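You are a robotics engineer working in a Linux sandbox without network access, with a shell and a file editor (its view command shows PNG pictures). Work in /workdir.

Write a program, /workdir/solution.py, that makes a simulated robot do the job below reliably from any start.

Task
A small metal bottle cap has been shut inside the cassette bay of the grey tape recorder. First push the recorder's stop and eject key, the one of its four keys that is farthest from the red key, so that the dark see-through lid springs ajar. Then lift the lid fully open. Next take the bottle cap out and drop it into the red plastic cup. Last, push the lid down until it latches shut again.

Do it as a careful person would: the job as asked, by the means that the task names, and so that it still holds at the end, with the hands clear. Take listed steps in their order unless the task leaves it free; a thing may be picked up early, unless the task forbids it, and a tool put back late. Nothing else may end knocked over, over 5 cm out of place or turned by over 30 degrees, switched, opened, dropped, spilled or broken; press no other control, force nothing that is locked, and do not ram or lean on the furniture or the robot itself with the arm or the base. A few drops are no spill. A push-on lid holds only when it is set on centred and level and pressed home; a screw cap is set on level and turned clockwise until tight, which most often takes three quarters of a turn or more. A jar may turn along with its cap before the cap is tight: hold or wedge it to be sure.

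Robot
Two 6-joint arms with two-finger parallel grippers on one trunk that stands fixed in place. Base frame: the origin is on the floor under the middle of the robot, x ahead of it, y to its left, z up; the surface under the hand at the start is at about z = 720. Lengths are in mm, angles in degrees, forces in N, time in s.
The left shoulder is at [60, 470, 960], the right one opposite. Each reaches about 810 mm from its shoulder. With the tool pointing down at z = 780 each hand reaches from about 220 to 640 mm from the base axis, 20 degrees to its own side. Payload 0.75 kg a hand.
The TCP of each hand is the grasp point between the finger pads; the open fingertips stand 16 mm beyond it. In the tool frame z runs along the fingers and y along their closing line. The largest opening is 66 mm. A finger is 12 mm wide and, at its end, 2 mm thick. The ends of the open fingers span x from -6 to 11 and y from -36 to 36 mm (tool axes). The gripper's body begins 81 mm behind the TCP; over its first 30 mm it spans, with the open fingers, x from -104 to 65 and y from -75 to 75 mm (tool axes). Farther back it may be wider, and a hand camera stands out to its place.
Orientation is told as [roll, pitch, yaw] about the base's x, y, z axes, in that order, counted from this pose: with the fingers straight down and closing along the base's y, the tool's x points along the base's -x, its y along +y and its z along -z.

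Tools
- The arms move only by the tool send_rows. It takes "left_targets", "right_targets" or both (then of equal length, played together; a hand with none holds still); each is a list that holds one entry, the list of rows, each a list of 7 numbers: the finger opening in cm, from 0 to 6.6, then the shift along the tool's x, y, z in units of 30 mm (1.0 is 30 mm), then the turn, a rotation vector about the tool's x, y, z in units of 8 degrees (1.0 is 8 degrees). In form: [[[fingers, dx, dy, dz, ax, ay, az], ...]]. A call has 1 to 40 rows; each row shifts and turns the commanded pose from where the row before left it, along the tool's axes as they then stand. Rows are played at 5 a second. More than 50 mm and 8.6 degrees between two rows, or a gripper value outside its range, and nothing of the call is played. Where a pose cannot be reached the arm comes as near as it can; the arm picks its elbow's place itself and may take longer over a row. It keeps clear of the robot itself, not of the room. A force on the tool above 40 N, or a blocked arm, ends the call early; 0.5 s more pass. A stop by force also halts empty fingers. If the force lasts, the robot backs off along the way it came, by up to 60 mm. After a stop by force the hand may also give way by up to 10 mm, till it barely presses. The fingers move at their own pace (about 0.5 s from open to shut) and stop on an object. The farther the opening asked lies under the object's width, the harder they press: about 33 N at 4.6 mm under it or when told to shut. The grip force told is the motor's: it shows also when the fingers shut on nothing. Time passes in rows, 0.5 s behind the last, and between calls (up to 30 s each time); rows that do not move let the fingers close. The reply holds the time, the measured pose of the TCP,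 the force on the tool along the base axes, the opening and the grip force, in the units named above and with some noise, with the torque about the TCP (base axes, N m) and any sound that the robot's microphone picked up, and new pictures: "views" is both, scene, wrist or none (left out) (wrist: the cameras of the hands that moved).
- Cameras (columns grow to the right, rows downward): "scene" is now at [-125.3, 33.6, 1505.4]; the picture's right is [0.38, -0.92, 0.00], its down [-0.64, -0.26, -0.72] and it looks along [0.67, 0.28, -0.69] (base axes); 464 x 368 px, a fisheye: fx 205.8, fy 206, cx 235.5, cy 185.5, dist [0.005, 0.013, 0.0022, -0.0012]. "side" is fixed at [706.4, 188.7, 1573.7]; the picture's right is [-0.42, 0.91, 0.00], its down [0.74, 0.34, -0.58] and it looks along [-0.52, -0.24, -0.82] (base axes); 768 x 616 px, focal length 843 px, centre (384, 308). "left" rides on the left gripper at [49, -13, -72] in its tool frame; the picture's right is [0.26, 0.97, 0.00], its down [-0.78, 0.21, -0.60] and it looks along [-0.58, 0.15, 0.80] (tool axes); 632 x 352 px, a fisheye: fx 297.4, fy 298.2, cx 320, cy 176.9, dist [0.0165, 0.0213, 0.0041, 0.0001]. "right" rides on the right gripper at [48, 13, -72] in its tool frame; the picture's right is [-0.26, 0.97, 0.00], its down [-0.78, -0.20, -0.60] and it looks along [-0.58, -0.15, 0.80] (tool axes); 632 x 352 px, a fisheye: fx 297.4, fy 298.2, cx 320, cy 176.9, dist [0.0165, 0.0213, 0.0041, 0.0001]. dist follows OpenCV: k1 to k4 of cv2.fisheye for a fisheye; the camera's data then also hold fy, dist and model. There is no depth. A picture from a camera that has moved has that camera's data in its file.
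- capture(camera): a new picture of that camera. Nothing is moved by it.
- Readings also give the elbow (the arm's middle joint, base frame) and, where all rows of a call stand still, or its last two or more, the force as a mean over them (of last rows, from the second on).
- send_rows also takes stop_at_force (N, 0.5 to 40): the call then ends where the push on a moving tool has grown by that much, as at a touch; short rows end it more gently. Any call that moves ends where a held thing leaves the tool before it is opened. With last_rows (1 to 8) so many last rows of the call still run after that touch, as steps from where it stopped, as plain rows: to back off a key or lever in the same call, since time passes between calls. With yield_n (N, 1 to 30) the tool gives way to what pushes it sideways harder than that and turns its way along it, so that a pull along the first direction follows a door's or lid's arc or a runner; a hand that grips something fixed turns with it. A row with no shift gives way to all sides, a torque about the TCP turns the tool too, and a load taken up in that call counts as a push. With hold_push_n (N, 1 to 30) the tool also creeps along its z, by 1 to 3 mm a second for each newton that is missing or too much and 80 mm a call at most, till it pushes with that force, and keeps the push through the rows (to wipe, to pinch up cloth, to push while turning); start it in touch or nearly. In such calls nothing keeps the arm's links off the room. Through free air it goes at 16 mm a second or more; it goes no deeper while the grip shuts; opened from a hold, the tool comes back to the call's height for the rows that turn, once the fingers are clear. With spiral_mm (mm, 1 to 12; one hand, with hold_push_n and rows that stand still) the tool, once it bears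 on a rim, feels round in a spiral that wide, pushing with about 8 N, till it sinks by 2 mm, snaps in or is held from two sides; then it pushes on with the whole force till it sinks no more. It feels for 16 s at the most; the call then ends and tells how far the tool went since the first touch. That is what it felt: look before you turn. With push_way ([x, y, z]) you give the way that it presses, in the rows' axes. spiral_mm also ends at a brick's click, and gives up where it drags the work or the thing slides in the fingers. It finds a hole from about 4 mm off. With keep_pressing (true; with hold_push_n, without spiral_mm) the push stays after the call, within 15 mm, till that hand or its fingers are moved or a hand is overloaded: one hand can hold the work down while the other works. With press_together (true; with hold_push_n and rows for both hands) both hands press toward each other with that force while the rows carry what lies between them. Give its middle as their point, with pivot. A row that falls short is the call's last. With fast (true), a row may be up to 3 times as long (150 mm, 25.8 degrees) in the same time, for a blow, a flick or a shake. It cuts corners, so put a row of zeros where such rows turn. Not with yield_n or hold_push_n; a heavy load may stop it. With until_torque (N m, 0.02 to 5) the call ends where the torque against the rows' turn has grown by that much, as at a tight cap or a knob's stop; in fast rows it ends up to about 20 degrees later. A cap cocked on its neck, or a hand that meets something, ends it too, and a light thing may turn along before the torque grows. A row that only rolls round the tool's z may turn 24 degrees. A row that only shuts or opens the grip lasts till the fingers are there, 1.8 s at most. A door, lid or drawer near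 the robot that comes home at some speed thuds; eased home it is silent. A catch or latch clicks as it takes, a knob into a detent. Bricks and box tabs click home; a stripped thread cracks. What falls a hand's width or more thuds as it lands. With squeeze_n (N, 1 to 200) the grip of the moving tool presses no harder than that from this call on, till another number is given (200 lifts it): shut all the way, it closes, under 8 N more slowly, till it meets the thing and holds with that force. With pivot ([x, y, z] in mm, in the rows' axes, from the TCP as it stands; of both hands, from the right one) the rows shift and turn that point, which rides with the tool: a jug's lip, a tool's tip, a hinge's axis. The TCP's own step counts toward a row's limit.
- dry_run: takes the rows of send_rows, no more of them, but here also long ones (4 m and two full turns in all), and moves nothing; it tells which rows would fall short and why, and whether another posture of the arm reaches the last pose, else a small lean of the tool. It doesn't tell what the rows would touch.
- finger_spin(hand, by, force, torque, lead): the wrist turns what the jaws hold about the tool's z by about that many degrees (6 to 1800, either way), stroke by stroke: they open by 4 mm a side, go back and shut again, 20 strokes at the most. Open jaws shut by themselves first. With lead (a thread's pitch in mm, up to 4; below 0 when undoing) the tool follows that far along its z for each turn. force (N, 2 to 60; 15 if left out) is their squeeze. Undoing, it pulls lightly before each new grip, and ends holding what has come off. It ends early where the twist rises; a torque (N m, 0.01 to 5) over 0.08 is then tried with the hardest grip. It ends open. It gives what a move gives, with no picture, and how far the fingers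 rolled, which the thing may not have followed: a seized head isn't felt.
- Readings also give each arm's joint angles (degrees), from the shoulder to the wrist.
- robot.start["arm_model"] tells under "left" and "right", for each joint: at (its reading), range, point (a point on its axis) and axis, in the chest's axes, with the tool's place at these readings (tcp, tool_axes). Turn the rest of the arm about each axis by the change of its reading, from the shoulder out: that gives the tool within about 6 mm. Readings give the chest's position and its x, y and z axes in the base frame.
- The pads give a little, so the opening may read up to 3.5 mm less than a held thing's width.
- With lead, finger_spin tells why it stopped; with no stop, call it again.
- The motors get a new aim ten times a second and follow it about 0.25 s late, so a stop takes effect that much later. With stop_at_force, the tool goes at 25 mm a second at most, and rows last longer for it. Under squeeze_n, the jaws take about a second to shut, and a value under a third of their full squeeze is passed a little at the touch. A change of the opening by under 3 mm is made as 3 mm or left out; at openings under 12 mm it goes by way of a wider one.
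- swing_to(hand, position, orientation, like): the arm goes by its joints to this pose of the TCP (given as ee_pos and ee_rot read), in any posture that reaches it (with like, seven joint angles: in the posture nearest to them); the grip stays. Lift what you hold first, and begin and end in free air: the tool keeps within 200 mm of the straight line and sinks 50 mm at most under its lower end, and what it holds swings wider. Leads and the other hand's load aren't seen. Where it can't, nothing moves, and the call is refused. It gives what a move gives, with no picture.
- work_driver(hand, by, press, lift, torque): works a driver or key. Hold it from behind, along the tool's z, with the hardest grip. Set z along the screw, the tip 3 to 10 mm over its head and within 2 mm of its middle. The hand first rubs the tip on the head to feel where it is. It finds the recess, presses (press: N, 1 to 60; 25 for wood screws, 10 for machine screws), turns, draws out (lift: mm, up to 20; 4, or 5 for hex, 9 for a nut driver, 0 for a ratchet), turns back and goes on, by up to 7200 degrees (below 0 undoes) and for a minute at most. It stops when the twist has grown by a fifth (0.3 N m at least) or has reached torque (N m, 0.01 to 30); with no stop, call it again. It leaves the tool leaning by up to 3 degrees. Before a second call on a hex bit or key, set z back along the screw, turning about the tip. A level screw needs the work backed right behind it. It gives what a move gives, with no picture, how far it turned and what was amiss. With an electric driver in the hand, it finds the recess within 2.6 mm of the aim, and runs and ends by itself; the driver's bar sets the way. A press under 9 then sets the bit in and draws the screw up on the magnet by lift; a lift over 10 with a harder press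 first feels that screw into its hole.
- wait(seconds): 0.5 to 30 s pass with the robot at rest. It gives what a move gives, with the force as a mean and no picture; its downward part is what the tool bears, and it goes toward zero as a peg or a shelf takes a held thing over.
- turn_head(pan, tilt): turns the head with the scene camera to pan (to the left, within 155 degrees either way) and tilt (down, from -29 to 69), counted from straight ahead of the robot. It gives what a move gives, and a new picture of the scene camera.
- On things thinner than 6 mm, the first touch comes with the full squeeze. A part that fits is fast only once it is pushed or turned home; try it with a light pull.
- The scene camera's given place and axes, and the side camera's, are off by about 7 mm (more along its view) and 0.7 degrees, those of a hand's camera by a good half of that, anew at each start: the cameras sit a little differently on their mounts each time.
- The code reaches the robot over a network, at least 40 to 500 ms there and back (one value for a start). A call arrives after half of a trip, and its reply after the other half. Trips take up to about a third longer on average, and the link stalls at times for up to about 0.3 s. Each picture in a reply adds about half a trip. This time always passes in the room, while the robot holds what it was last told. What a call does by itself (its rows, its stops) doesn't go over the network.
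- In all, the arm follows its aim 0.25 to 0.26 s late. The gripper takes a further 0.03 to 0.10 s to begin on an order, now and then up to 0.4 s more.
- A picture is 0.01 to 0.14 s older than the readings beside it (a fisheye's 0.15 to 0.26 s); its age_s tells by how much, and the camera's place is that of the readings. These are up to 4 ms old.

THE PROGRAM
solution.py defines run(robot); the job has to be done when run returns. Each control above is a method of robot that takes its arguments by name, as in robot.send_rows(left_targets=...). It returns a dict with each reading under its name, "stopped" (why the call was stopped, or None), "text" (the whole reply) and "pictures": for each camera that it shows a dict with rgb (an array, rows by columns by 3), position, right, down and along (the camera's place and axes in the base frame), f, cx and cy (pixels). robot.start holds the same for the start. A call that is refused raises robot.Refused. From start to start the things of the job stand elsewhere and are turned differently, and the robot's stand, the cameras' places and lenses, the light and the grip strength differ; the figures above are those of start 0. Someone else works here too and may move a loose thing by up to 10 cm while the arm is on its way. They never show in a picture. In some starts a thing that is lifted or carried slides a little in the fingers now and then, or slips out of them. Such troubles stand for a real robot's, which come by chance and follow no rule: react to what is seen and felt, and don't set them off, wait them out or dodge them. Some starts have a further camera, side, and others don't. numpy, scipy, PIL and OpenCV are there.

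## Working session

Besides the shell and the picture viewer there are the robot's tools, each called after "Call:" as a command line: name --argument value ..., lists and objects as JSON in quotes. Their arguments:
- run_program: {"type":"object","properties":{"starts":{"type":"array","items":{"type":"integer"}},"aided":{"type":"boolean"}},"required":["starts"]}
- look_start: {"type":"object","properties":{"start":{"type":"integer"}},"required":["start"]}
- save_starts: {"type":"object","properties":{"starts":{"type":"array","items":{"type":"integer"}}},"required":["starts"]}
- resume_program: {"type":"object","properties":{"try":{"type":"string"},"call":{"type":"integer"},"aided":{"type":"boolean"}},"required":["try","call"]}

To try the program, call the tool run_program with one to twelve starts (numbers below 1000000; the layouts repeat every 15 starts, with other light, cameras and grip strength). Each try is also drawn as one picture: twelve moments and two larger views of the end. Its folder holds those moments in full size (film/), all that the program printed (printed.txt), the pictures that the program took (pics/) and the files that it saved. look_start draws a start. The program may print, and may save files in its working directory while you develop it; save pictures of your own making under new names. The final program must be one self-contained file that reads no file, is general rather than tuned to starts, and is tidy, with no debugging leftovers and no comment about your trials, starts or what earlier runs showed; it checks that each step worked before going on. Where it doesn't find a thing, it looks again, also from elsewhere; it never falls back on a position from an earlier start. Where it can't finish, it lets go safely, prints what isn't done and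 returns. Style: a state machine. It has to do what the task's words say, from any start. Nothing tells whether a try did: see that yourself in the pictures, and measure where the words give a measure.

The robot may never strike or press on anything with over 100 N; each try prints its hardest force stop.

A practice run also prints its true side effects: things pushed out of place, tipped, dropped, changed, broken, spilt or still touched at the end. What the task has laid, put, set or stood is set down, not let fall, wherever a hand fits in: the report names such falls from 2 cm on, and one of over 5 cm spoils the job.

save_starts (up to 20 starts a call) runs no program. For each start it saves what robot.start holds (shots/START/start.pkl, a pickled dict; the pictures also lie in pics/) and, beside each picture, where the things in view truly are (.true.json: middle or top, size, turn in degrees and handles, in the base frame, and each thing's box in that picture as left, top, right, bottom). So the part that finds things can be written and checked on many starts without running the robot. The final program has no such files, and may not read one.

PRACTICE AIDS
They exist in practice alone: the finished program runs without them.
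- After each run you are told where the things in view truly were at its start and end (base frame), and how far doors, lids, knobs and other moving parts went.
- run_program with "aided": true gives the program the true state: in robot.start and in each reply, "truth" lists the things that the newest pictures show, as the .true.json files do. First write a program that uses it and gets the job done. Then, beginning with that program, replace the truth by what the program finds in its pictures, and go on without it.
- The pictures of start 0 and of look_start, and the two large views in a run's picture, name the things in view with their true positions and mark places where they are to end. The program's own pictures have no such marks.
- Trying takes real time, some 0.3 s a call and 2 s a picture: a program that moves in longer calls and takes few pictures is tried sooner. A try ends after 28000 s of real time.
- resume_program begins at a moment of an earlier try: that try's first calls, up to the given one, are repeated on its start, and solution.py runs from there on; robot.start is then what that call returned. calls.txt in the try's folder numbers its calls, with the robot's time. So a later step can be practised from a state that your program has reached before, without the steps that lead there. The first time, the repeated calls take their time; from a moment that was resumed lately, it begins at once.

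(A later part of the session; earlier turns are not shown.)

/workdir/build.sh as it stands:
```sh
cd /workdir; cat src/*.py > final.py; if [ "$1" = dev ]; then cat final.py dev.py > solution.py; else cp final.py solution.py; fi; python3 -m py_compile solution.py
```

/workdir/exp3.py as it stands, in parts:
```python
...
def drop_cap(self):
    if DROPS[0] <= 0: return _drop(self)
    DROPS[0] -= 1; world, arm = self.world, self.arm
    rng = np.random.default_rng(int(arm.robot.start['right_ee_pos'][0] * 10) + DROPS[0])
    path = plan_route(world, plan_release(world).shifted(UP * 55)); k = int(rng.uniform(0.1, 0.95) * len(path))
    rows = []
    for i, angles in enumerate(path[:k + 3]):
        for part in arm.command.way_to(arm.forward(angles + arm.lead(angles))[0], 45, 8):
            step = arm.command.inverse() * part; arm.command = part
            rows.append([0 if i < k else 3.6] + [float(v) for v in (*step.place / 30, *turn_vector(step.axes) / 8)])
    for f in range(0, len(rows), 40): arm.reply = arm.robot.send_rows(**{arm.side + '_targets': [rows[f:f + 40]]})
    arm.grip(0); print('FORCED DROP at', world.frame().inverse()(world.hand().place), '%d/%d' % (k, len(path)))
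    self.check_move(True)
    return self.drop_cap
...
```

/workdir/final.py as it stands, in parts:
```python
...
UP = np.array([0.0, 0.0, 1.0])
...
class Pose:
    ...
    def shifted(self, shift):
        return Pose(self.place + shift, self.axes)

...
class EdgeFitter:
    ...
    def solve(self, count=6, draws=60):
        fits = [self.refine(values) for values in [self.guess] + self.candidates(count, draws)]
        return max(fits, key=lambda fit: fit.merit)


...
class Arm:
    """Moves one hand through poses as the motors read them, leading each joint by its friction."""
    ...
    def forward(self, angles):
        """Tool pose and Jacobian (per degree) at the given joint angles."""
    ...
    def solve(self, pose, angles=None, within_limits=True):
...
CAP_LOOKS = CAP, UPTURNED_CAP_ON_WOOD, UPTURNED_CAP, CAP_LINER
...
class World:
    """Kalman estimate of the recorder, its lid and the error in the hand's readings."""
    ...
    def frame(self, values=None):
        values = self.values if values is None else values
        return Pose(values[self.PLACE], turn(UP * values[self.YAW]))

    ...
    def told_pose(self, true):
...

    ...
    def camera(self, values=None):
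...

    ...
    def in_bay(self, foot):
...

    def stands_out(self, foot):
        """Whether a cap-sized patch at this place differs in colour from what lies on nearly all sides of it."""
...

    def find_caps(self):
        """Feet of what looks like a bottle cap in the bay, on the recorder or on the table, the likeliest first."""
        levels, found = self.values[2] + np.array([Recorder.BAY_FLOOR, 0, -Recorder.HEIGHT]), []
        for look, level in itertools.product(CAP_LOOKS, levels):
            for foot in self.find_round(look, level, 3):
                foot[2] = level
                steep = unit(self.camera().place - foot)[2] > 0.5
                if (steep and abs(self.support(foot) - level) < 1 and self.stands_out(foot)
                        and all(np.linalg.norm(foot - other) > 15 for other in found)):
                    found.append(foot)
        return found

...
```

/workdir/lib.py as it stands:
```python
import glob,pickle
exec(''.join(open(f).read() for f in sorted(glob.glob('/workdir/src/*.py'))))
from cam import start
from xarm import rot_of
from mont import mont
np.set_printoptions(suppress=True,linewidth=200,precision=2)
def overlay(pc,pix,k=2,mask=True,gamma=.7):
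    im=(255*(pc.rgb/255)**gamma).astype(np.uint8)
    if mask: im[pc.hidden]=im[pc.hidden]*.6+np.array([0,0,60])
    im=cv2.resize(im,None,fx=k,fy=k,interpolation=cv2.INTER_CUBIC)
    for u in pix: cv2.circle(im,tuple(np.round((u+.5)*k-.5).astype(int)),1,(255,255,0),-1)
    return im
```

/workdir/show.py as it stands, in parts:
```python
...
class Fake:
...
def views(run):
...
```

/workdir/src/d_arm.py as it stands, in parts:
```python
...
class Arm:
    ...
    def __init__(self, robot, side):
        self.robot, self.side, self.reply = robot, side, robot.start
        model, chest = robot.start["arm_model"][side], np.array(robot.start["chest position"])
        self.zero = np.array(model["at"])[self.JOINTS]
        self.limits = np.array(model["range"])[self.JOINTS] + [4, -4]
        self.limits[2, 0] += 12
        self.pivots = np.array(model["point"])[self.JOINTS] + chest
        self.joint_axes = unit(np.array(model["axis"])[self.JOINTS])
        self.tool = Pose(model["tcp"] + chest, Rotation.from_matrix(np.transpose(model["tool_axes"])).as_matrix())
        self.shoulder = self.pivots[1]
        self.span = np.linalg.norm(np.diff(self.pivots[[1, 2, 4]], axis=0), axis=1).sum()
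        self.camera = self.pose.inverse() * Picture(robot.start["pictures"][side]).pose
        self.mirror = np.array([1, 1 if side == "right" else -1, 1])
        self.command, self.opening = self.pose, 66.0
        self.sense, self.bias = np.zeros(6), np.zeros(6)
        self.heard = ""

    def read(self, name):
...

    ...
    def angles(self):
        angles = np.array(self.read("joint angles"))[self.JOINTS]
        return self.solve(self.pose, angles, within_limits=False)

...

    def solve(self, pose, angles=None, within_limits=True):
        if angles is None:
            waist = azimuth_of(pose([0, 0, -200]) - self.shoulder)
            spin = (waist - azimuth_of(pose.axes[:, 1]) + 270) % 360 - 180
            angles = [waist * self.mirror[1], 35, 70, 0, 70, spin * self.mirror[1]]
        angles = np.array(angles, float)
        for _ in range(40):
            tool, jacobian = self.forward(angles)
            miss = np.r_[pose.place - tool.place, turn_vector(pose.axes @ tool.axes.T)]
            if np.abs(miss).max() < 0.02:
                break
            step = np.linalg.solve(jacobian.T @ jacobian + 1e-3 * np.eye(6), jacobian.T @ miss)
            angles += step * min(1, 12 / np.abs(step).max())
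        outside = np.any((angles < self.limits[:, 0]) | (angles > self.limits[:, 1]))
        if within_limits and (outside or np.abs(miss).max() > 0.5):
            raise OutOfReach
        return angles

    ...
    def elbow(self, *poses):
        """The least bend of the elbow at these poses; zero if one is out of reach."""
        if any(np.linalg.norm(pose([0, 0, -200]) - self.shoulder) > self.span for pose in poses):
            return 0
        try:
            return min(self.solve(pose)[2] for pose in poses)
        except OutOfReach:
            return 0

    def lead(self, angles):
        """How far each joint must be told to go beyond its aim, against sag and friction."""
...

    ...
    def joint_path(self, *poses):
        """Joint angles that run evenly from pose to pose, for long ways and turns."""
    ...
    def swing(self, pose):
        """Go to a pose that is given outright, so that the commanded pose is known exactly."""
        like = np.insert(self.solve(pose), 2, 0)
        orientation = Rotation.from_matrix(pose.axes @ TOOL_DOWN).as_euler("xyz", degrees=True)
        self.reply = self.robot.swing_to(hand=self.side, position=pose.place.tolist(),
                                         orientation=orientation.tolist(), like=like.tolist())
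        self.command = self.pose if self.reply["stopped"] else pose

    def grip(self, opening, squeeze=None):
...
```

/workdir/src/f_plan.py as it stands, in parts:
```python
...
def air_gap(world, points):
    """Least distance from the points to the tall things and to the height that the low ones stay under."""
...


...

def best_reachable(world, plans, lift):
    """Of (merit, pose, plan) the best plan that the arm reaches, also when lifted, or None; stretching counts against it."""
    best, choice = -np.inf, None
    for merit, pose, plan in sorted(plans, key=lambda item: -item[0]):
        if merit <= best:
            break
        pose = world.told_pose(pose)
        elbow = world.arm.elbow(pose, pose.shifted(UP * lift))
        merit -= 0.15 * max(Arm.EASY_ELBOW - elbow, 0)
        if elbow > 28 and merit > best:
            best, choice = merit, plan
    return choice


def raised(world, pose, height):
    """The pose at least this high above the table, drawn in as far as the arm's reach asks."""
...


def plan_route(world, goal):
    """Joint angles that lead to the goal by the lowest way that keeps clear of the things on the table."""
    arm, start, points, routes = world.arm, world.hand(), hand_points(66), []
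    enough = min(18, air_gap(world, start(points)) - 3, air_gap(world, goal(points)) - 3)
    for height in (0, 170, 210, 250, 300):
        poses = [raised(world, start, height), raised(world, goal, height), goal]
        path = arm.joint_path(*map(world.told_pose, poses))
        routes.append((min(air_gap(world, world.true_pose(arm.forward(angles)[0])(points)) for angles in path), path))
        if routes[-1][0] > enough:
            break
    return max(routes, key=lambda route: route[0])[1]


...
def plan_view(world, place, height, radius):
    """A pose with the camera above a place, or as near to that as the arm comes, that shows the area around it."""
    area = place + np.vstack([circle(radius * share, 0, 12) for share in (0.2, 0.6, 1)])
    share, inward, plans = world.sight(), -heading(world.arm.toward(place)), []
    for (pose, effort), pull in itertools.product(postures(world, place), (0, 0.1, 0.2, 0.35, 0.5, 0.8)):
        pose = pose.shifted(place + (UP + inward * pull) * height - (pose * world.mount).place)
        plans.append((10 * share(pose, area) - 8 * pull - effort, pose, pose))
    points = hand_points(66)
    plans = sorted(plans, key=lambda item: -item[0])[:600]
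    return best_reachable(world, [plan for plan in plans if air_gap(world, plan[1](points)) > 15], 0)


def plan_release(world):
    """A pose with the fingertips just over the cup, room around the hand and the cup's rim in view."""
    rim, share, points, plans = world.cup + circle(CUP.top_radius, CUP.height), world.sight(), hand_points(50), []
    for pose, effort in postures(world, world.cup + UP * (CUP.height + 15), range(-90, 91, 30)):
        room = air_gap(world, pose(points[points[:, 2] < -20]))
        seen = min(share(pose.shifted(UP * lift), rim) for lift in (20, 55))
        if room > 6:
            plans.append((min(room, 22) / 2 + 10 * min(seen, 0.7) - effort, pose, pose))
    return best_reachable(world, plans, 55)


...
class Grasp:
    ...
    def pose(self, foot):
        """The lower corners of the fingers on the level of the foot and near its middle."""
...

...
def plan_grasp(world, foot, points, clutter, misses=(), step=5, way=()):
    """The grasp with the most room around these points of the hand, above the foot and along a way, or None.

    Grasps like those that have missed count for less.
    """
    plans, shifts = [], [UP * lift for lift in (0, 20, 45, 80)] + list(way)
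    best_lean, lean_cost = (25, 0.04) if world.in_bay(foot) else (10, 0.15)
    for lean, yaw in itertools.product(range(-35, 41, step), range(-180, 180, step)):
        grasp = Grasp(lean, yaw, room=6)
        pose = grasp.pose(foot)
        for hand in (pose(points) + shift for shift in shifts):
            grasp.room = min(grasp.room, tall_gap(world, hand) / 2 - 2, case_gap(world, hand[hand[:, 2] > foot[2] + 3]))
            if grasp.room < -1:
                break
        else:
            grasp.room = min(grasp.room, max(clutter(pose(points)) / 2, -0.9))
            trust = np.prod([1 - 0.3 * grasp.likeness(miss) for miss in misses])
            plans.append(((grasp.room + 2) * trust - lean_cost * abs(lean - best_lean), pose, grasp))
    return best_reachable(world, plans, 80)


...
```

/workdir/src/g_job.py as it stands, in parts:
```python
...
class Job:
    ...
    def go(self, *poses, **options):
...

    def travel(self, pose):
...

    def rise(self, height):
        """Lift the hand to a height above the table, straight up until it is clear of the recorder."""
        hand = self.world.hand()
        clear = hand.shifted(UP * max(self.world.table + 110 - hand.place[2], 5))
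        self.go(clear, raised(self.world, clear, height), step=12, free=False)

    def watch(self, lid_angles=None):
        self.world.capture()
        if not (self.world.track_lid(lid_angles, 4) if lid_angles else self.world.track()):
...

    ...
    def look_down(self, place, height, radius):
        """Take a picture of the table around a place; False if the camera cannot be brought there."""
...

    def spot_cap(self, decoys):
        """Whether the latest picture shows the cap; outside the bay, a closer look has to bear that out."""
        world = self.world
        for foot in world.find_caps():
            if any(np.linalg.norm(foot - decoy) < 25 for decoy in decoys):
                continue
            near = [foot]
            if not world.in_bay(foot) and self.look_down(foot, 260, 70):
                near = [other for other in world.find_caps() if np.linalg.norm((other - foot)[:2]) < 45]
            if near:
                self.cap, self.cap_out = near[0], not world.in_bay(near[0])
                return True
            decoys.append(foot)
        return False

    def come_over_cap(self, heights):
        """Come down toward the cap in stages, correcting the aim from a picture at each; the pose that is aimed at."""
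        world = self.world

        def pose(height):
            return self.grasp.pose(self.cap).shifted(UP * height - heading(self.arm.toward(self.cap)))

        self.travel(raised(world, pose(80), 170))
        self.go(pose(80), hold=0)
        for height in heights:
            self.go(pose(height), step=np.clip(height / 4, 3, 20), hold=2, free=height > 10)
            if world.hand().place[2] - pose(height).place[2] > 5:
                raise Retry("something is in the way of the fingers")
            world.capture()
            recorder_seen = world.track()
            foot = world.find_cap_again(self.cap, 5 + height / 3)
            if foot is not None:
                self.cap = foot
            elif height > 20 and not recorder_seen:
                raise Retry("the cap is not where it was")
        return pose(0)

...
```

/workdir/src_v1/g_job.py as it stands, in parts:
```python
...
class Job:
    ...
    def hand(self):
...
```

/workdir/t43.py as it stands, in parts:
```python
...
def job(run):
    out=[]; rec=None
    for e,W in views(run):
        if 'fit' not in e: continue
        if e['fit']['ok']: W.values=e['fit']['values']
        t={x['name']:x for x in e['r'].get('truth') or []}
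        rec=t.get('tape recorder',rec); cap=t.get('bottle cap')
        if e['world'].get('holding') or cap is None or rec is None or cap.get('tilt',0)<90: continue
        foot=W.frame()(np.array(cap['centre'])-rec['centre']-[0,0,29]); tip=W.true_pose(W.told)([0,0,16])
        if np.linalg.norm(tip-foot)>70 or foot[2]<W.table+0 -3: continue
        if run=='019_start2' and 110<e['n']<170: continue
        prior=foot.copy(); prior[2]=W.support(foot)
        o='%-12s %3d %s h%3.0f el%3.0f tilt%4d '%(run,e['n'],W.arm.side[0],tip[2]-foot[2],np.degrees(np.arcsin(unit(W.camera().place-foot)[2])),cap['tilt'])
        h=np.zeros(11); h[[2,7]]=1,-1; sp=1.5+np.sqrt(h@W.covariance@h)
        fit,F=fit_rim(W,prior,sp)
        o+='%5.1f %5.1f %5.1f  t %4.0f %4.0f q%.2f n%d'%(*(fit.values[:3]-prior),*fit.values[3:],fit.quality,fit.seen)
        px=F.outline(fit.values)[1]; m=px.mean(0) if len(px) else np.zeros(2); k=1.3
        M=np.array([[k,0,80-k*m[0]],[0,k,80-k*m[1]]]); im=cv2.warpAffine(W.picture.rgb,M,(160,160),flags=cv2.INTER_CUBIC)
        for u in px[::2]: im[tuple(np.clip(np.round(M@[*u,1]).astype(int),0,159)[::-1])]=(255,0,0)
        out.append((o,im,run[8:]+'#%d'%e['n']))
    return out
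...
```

View /workdir/v/a.png

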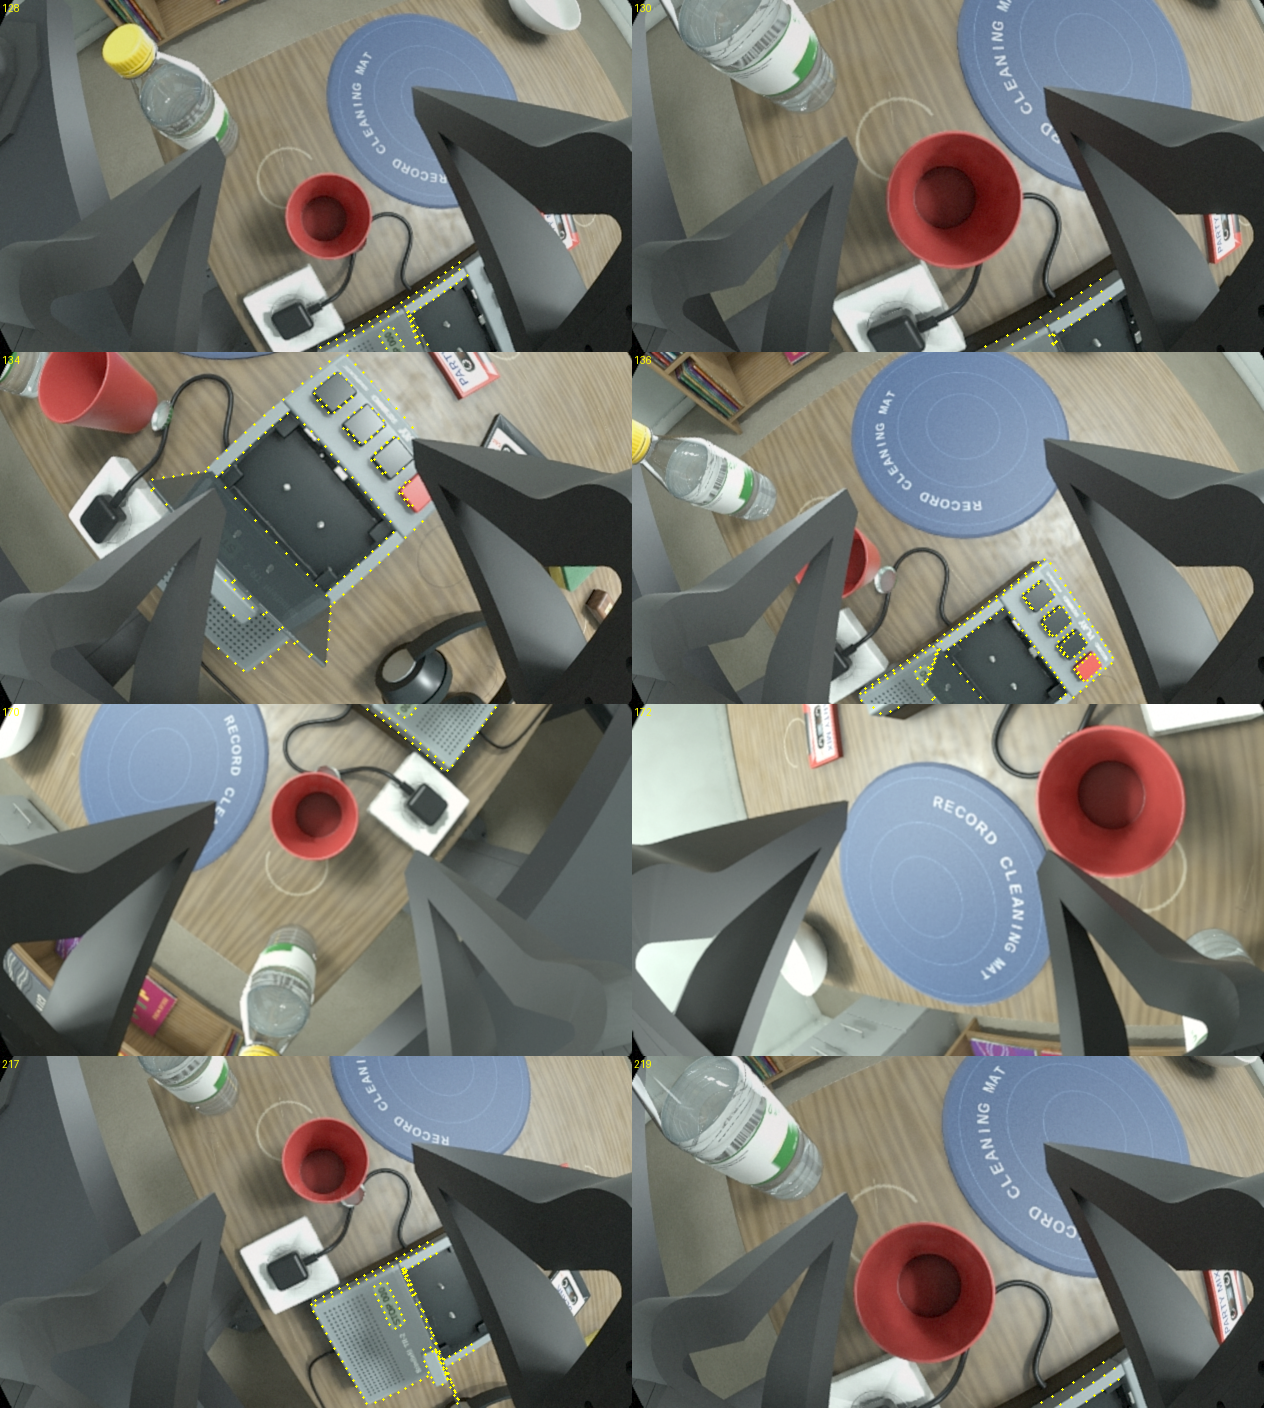

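```bash
cd /workdir && cat > t46.py <<'E'
from show import *
L=pickle.load(open('runs/022_start13/log.pkl','rb')); a=Arm(Fake(L[0]['r']),'right')
a.reply=[e for e in L if e['n']==75][0]['r']; print(a.angles,a.limits.T,a.span)
p=a.pose; ang=a.angles
for d in range(0,21,3):
    ang=a.solve(p.shifted([d,0,-4.4]),ang,within_limits=False); print(d,ang,a.forward(ang)[0].place-p.place)
E
python3 t46.py; python3 show.py 022_start9 70,72,76,78,80,156,159,163 1 2
```

```text
[  44.41   62.47   41.16   11.42   82.4  -125.49] [[-171. -100.   18. -171. -101. -171.]
 [ 171.   66.  174.  171.  122.  171.]] 605.8341713811926
0 [  44.41   62.86   41.25   11.43   81.94 -125.59] [-0.01 -0.01 -4.4 ]
3 [  44.2    63.66   39.63   11.39   82.77 -125.62] [ 3.  -0.  -4.4]
6 [  44.     64.52   37.91   11.34   83.66 -125.65] [ 6.  -0.  -4.4]
9 [  43.8    65.43   36.08   11.3    84.6  -125.66] [ 9.  -0.  -4.4]
12 [  43.6    66.41   34.1    11.26   85.62 -125.66] [12.  -0.  -4.4]
15 [  43.4    67.49   31.92   11.23   86.73 -125.63] [15.  -0.  -4.4]
18 [  43.2    68.71   29.48   11.2    87.97 -125.59] [18.  -0.  -4.4]
```

View /workdir/v/a.png

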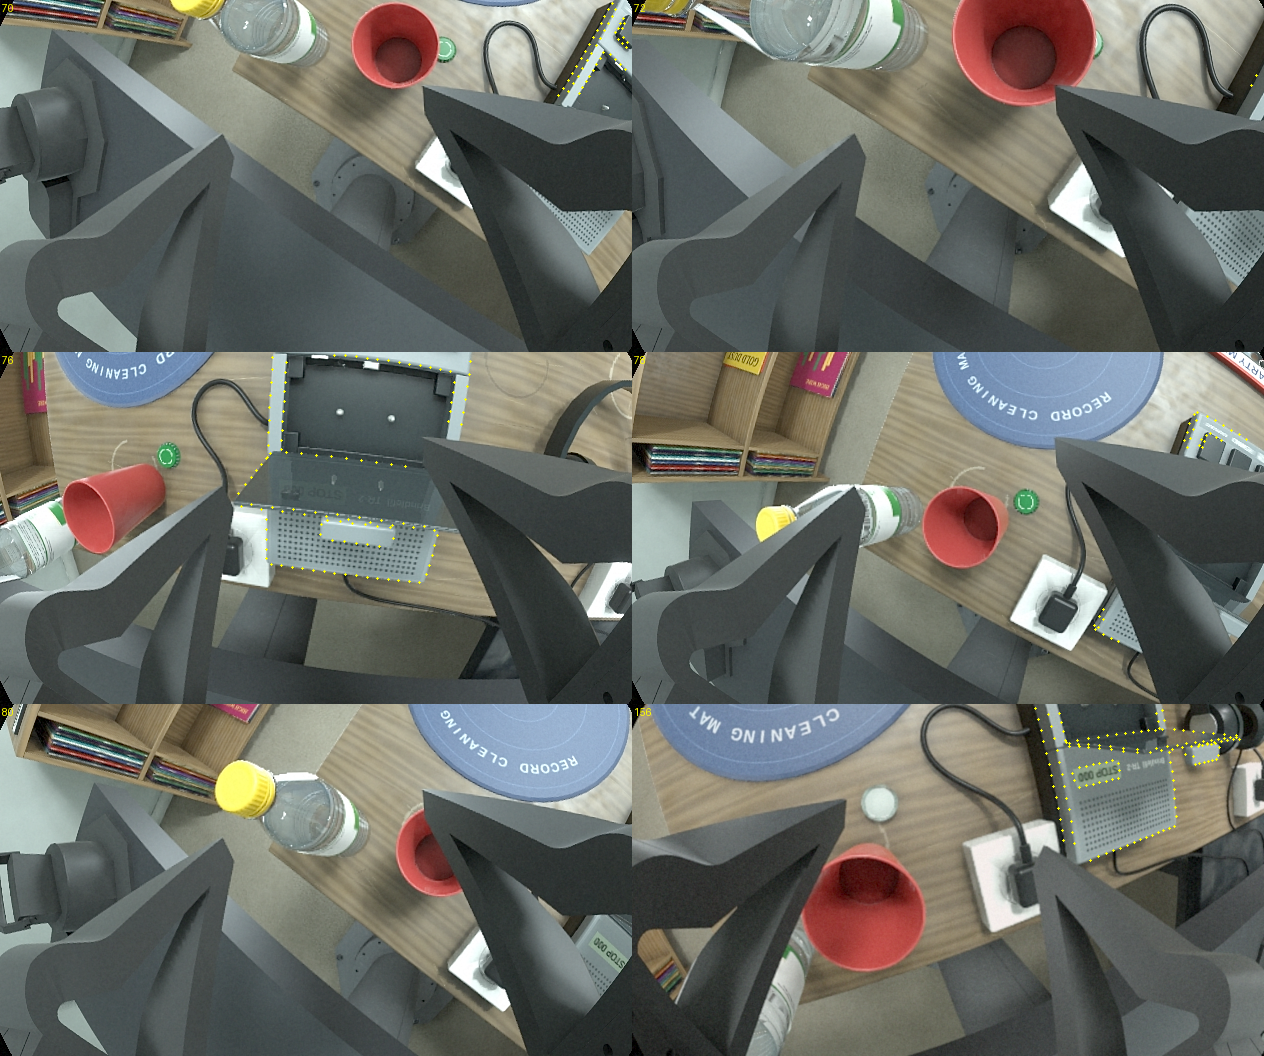

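```bash
cd /workdir && awk '/#75 t/{f=1} f' runs/022_start9/printed.txt | head -16 | cut -c1-200; cat > t47.py <<'E'
from show import *
import sys
run=sys.argv[1]; sel=[int(x) for x in sys.argv[2].split(',')]
for e,W in views(run):
    if e['n'] not in sel: continue
    if 'fit' in e and e['fit']['ok']: W.values=e['fit']['values']
    tr={t['name']:t for t in e['r']['truth']}
    true=W.frame()(np.array(tr['bottle cap']['centre'])-tr['tape recorder']['centre']-UP*29)
    print(e['n'],true,W.camera().place,W.values)
    orig=World.fit_round
    def fr(s,thing,normals,extent,guess,spread):
        r=orig(s,thing,normals,extent,guess,spread)
        if np.linalg.norm((guess-true)[:2])<30: print('   ',[thing is x for x in CAP_LOOKS].index(True),guess,r[0],'err %.2f'%r[2],'lim %.2f'%(0.6+0.03*np.ptp(r[1],axis=0).mean()),len(normals),W.stands_out(np.r_[r[0][:2],guess[2]]))
        return r
    World.fit_round=fr; print(W.find_caps()); World.fit_round=orig
E
python3 t47.py 022_start9 76,78
```

```text
  #75 t204 r move [ 433.3 -122.9  925.5] err [-0.   1.3 -0.8] w 65.9   
  #76 look  LID 100.0 cap [397, 77, 723] cup [358, 113, 770] der [438, -129, 746]
     fit True [ 444.3 -135.4  772.8    0.9   99.8    8.8    0.6    2.7   -0.2   -2.1    0.6] n 231 q 0.71
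  caps [-40.7 207.  -52. ]
  plan_view [472.2  98.8 720.8] (350, 130) lean 35 turned 161 eye [-41.1 -56.7 350. ] 0.4s
  #77 t209 r move [410.2  64.4 992.7] err [-0.7 -0.7 -0.7] w 65.9   
  #78 look  LID 100.0 cap [397, 77, 723] cup [358, 113, 770] der [438, -129, 746]
     fit True [ 444.3 -135.6  772.8    0.6   99.8    7.1    2.7    4.9    0.3   -1.2   -0.3] n 63 q 0.81
  caps [-39.5 206.6 -52. ]
  plan_view [407.2 211.4 720.8] (350, 130) lean 40 turned 162 eye [ -55.6 -109.1  350. ] 0.6s
  #79 t214 r move [331.9 126.  991.7] err [-0.7  0.2 -5.1] w 65.9   
  #80 look  LID 100.0 cup [358, 113, 770] der [438, -129, 746]
     fit False [ 444.3 -135.6  772.8    0.6   99.8    7.1    2.7    4.9    0.3   -1.2   -0.3] n 0 q 0.00
  caps
  plan_view [277.2 211.4 720.8] (350, 130) lean 35 turned 161 eye [-21.3 -66.7 350. ] 0.4s
  #81 t218 r move [230.2 159.9 990.4] err [ 1.5  1.  -0. ] w 65.9   
76 [400.01  69.91 720.8 ] [ 467.83 -126.62 1002.77] [ 444.34 -135.4   772.8     0.93   99.76    8.78    0.58    2.67   -0.21   -2.15    0.59]
    0 [409.46  44.68 754.8 ] [400.79  69.45 721.2 ] err inf lim 1.37 36 False
    0 [409.25  44.6  754.8 ] [402.83  63.34 730.02] err inf lim 1.39 36 False
    0 [401.36  68.46 720.8 ] [399.76  72.49 716.82] err 1.29 lim 1.36 36 True
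    0 [401.12  68.36 720.8 ] [400.26  70.91 719.15] err 0.89 lim 1.37 36 True
    1 [408.89  45.69 754.8 ] [409.59  43.65 755.88] err 1.57 lim 1.50 36 True
    1 [409.38  44.65 754.8 ] [407.7   49.46 746.22] err 1.28 lim 1.45 36 True
    1 [409.67  44.44 754.8 ] [406.09  54.32 739.08] err inf lim 1.43 36 True
    1 [409.46  44.68 754.8 ] [404.55  58.95 732.81] err inf lim 1.41 36 True
    1 [409.56  44.48 754.8 ] [403.21  62.76 727.17] err inf lim 1.39 36 False
    1 [400.71  69.6  720.8 ] [403.79  61.18 731.26] err 1.39 lim 1.46 36 True
    1 [401.27  68.43 720.8 ] [402.22  65.67 722.7 ] err 0.68 lim 1.40 36 True
    1 [401.6   68.18 720.8 ] [401.86  66.85 720.89] err 0.56 lim 1.38 36 True
    1 [401.36  68.46 720.8 ] [401.46  68.06 719.6 ] err 0.72 lim 1.38 36 True
    1 [401.47  68.22 720.8 ] [401.22  68.66 718.61] err 0.94 lim 1.37 36 True
    2 [421.92  57.17 720.8 ] [426.24  39.1  745.81] err inf lim 1.54 36 False
[array([400.26,  70.91, 720.8 ])]
78 [401.34  70.02 720.8 ] [ 430.06   43.66 1071.98] [ 444.33 -135.57  772.8     0.55   99.77    7.07    2.72    4.95    0.34   -1.21   -0.28]
    0 [405.83  67.72 754.8 ] [403.21  70.35 724.91] err inf lim 1.40 36 True
    0 [405.86  67.86 754.8 ] [403.98  69.51 734.46] err inf lim 1.42 36 True
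    0 [407.22  66.34 772.8 ] [403.21  70.34 725.01] err inf lim 1.40 36 True
    0 [407.24  66.48 772.8 ] [403.99  69.5  734.66] err inf lim 1.42 36 True
    0 [403.21  70.32 720.8 ] [402.64  70.91 717.44] err 0.99 lim 1.38 36 True
    0 [403.24  70.48 720.8 ] [402.84  70.64 719.4 ] err 0.59 lim 1.38 36 True
    1 [403.5   69.45 754.8 ] [406.12  66.33 782.92] err inf lim 1.58 36 True
    1 [405.76  67.85 754.8 ] [405.47  67.9  748.55] err 0.90 lim 1.47 36 True
    1 [405.82  67.59 754.8 ] [404.7   68.66 738.66] err inf lim 1.44 36 True
    1 [405.66  67.74 754.8 ] [404.12  69.28 730.56] err inf lim 1.42 36 True
    1 [405.02  67.97 772.8 ] [406.18  66.28 783.74] err inf lim 1.58 36 True
    1 [407.16  66.47 772.8 ] [405.61  67.77 750.3 ] err inf lim 1.48 36 True
    1 [407.21  66.22 772.8 ] [404.72  68.64 738.96] err inf lim 1.44 36 True
    1 [407.06  66.36 772.8 ] [404.13  69.27 730.69] err inf lim 1.42 36 True
    1 [400.63  72.24 720.8 ] [406.11  66.34 782.8 ] err inf lim 1.58 36 True
    1 [403.14  70.47 720.8 ] [403.4   69.93 722.  ] err 0.45 lim 1.40 36 True
    1 [403.2   70.18 720.8 ] [403.28  70.06 720.21] err 0.34 lim 1.40 36 True
    1 [403.02  70.35 720.8 ] [403.22  70.17 718.87] err 0.68 lim 1.40 36 True
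[array([402.84,  70.64, 720.8 ])]
```

```bash
cd /workdir && python3 - <<'E'
p='src/d_arm.py'; s=open(p).read()
s=s.replace('''        self.limits = np.array(model["range"])[self.JOINTS] + [4, -4]
        self.limits[2, 0] += 12
''','''        self.limits = np.array(model["range"])[self.JOINTS]
        self.limits[2, 0] += 14
''')
s=s.replace("return self.solve(self.pose, angles, within_limits=False)","return self.solve(self.pose, angles, margin=-np.inf)")
s=s.replace('''    def solve(self, pose, angles=None, within_limits=True):
''','''    def solve(self, pose, angles=None, margin=1.0):
        """Joint angles of a pose that stay a margin within their limits."""
''')
s=s.replace('''        outside = np.any((angles < self.limits[:, 0]) | (angles > self.limits[:, 1]))
        if within_limits and (outside or np.abs(miss).max() > 0.5):
            raise OutOfReach
''','''        spare = np.minimum(angles - self.limits[:, 0], self.limits[:, 1] - angles).min()
        if (spare if np.abs(miss).max() < 0.5 else -180) < margin:
            raise OutOfReach
''')
s=s.replace("return min(self.solve(pose)[2] for pose in poses)","return min(self.solve(pose, margin=4)[2] for pose in poses)")
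s=s.replace('''        like = np.insert(self.solve(pose), 2, 0)
''','''        like = np.insert(self.solve(pose, margin=-np.inf), 2, 0)
''')
open(p,'w').write(s)

p='src/f_plan.py'; s=open(p).read()
s=s.replace('''def best_reachable(world, plans, lift):
    """Of (merit, pose, plan) the best plan that the arm reaches, also when lifted, or None; stretching counts against it."""''','''def best_reachable(world, plans, shifts=()):
    """Of (merit, pose, plan) the best plan that the arm reaches, also when shifted, and without stretching; or None."""''')
s=s.replace("world.arm.elbow(pose, pose.shifted(UP * lift))","world.arm.elbow(pose, *map(pose.shifted, shifts))")
s=s.replace("air_gap(world, plan[1](points)) > 15], 0)","air_gap(world, plan[1](points)) > 15])")
s=s.replace("best_reachable(world, plans, 55)","best_reachable(world, plans, [UP * 55])")
s=s.replace("best_reachable(world, plans, 80)","best_reachable(world, plans, [UP * 80, *way])")
s=s.replace('''        poses = [raised(world, start, height), raised(world, goal, height), goal]
        path = arm.joint_path(*map(world.told_pose, poses))''','''        poses = [raised(world, start, height), raised(world, goal, height), goal]
        path = arm.joint_path(*(world.told_pose(pose) for pose in poses if pose is not start))''')
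open(p,'w').write(s)

p='src/g_job.py'; s=open(p).read()
a=s.index("    def spot_cap("); b=s.index("    def come_over_cap")
s=s[:a]+'''    def spot_cap(self, hints):
        """Whether the latest picture shows the cap; outside the bay, two pictures have to agree on it."""
        feet = self.world.find_caps()
        for foot in feet:
            if self.world.in_bay(foot) or any(np.linalg.norm((foot - hint)[:2]) < 30 for hint in hints):
                self.cap, self.cap_out = foot, not self.world.in_bay(foot)
                return True
        hints.extend(feet)
        return any(self.look_down(foot, 260, 70) and self.spot_cap(hints) for foot in feet)

'''+s[b:]
s=s.replace("decoys","hints")
s=s.replace('''        hand = self.world.hand()
        clear = hand.shifted(UP * max(self.world.table + 110 - hand.place[2], 5))
        self.go(clear, raised(self.world, clear, height), step=12, free=False)
''','''        hand = self.world.hand()
        if hand.place[2] < self.world.table + 105:
            hand.place[2] = self.world.table + 110
            self.go(hand, step=12, free=False, hold=0)
        self.travel(raised(self.world, hand, height))
''')
open(p,'w').write(s)
s=open('exp3.py').read()
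s=s.replace("    arm.grip(0); print","    if arm.reply['stopped']: arm.command = arm.forward(arm.angles + arm.lead(arm.angles))[0]\n    arm.grip(0); print")
s=s[:s.index("_fcup =")]
open('exp3.py','w').write(s)
E
grep -n "def rise" -A8 src/g_job.py; grep -n "def joint_path" -A10 src/d_arm.py
```

```text
44:    def rise(self, height):
45-        """Lift the hand to a height above the table, straight up until it is clear of the recorder."""
46-        hand = self.world.hand()
47-        if hand.place[2] < self.world.table + 105:
48-            hand.place[2] = self.world.table + 110
49-            self.go(hand, step=12, free=False, hold=0)
50-        self.travel(raised(self.world, hand, height))
51-
52-    def watch(self, lid_angles=None):
139:    def joint_path(self, *poses):
140-        """Joint angles that run evenly from pose to pose, for long ways and turns."""
141-        path = [self.angles]
142-        for last, pose in zip((self.pose,) + poses, poses):
143-            end = self.solve(pose)
144-            count = max(np.abs(end - path[-1]).max() / 6, np.linalg.norm(pose.place - last.place) / 25, 1)
145-            path.extend(np.linspace(path[-1], end, int(count) + 1)[1:])
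146-        return path[1:]
147-
148-    def swing(self, pose):
149-        """Go to a pose that is given outright, so that the commanded pose is known exactly."""
```

```bash
cd /workdir && python3 - <<'E'
p='src/g_job.py'; s=open(p).read()
a=s.index("        hand = self.world.hand()\n        if hand.place[2] < self.world.table + 105"); b=s.index("    def watch(")
s=s[:a]+'''        world = self.world
        lift = world.table + 110 - world.hand().place[2]
        if lift > 0:
            self.go(world.hand().shifted(UP * lift), step=12, free=False, hold=0)
        if world.hand().place[2] < world.table + height:
            self.travel(raised(world, world.hand(), height))

'''+s[b:]
open(p,'w').write(s)
E
sh build.sh dev; sed 's/NDROPS/3/' exp3.py >> solution.py; python3 -m py_compile solution.py; python3 t44.py | cut -c1-140 | head -15; python3 t39.py
```

```text
(440, -130, 311, 112) | r lean 30 veer 0 turned -56 el 65 room 33      1.3s | l lean 20 veer 61 turned 80 el 101 room 22     1.2s
(490, -180, 321, 56) | r lean 30 veer 0 turned -56 el 82 room 33      1.5s | l lean 20 veer 30 turned 59 el 96 room 22      1.3s
(440, -130, 363, 100) | r lean 30 veer 0 turned -56 el 60 room 33      1.2s | l lean 20 veer 61 turned 99 el 90 room 26      1.1s
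(490, -130, 435, 133) | r lean 45 veer 0 turned -76 el 54 room 23      1.1s | l lean 30 veer 91 turned -63 el 69 room 23     1.1s
(440, -130, 377, 128) | r lean 35 veer 0 turned -55 el 54 room 30      1.1s | l lean 30 veer 91 turned -62 el 82 room 23     1.0s
(490, -130, 348, 132) | r lean 35 veer 0 turned -55 el 58 room 30      1.1s | l lean 35 veer 61 turned 116 el 105 room 23    1.1s
(490, -130, 347, 119) | r lean 30 veer 0 turned -56 el 56 room 33      1.2s | l lean 35 veer 61 turned 116 el 103 room 22    1.2s
(440, -180, 299, 54) | r lean 30 veer 0 turned -56 el 85 room 33      1.7s | l lean 15 veer 60 turned 80 el 87 room 23      1.3s
(440, -130, 331, 91) | r lean 30 veer 0 turned -56 el 69 room 33      1.3s | l lean 15 veer 60 turned 99 el 91 room 23      1.3s
(440, -130, 358, 113) | r lean 30 veer 0 turned -56 el 56 room 33      1.5s | l lean 15 veer 91 turned 100 el 83 room 22     1.0s
(440, -130, 370, 97) | r lean 30 veer 0 turned -56 el 60 room 33      1.0s | l lean 25 veer 61 turned 98 el 91 room 28      0.9s
(440, -180, 397, 71) | r lean 30 veer 0 turned -56 el 64 room 33      0.9s | l lean 30 veer -91 turned 63 el 62 room 33     1.1s
(490, -180, 421, 73) | r lean 30 veer 0 turned -56 el 57 room 30      1.1s | l lean 30 veer 91 turned -63 el 56 room 26     1.1s
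(440, -80, 392, 119) | r lean 35 veer 0 turned -55 el 54 room 28      1.1s | l lean 15 veer 0 turned 59 el 95 room 28       1.1s
(490, -180, 352, 54) | r lean 30 veer 0 turned -56 el 78 room 33      1.4s | l lean 15 veer 60 turned 80 el 79 room 28      2.3s
018_start3 [ 493. -134.  770.    1.  100.] 35,125,0.6 e46          30,130,1.0 e42          30,130,2.0 e40          30,130,0.5 e42          35,125,0.1 e46          30,125,0.7 e45          35,130,1.9 e42           3.6s
018_start14 [ 503. -187.  770.    1.  100.] 25,135,1.2 e50          25,135,0.9 e51          25,135,1.9 e49          25,140,2.7 e46          35,125,0.2 e54          25,130,0.7 e52          25,140,2.2 e48           3.9s
018_start11 [ 437. -183.  772.    1.  101.] 25,135,1.3 e72          25,135,1.0 e72          25,135,2.0 e71          25,140,2.7 e69          25,130,-0.1 e74         25,130,0.9 e73          25,140,2.3 e70           5.1s
018_start13 [429. -78. 772.  -0. 101.] 30,130,1.1 e50          30,130,1.3 e51          30,130,2.3 e49          35,130,1.9 e50          30,125,0.2 e55          30,125,0.8 e53          35,130,2.5 e51           3.6s
019_start5 [ 499. -127.  770.    1.  101.] 35,125,0.7 e49          30,130,1.1 e45          30,130,2.1 e43          35,130,2.0 e43          30,125,-0.1 e49         30,125,0.8 e47          30,135,2.6 e40           2.2s
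019_start12 [ 492. -174.  771.    1.   98.] 25,140,0.4 e53          35,130,0.8 e58          30,135,1.5 e53          30,140,1.9 e50          25,135,-0.3 e56         30,130,0.4 e57          35,135,2.1 e54           3.2s
```

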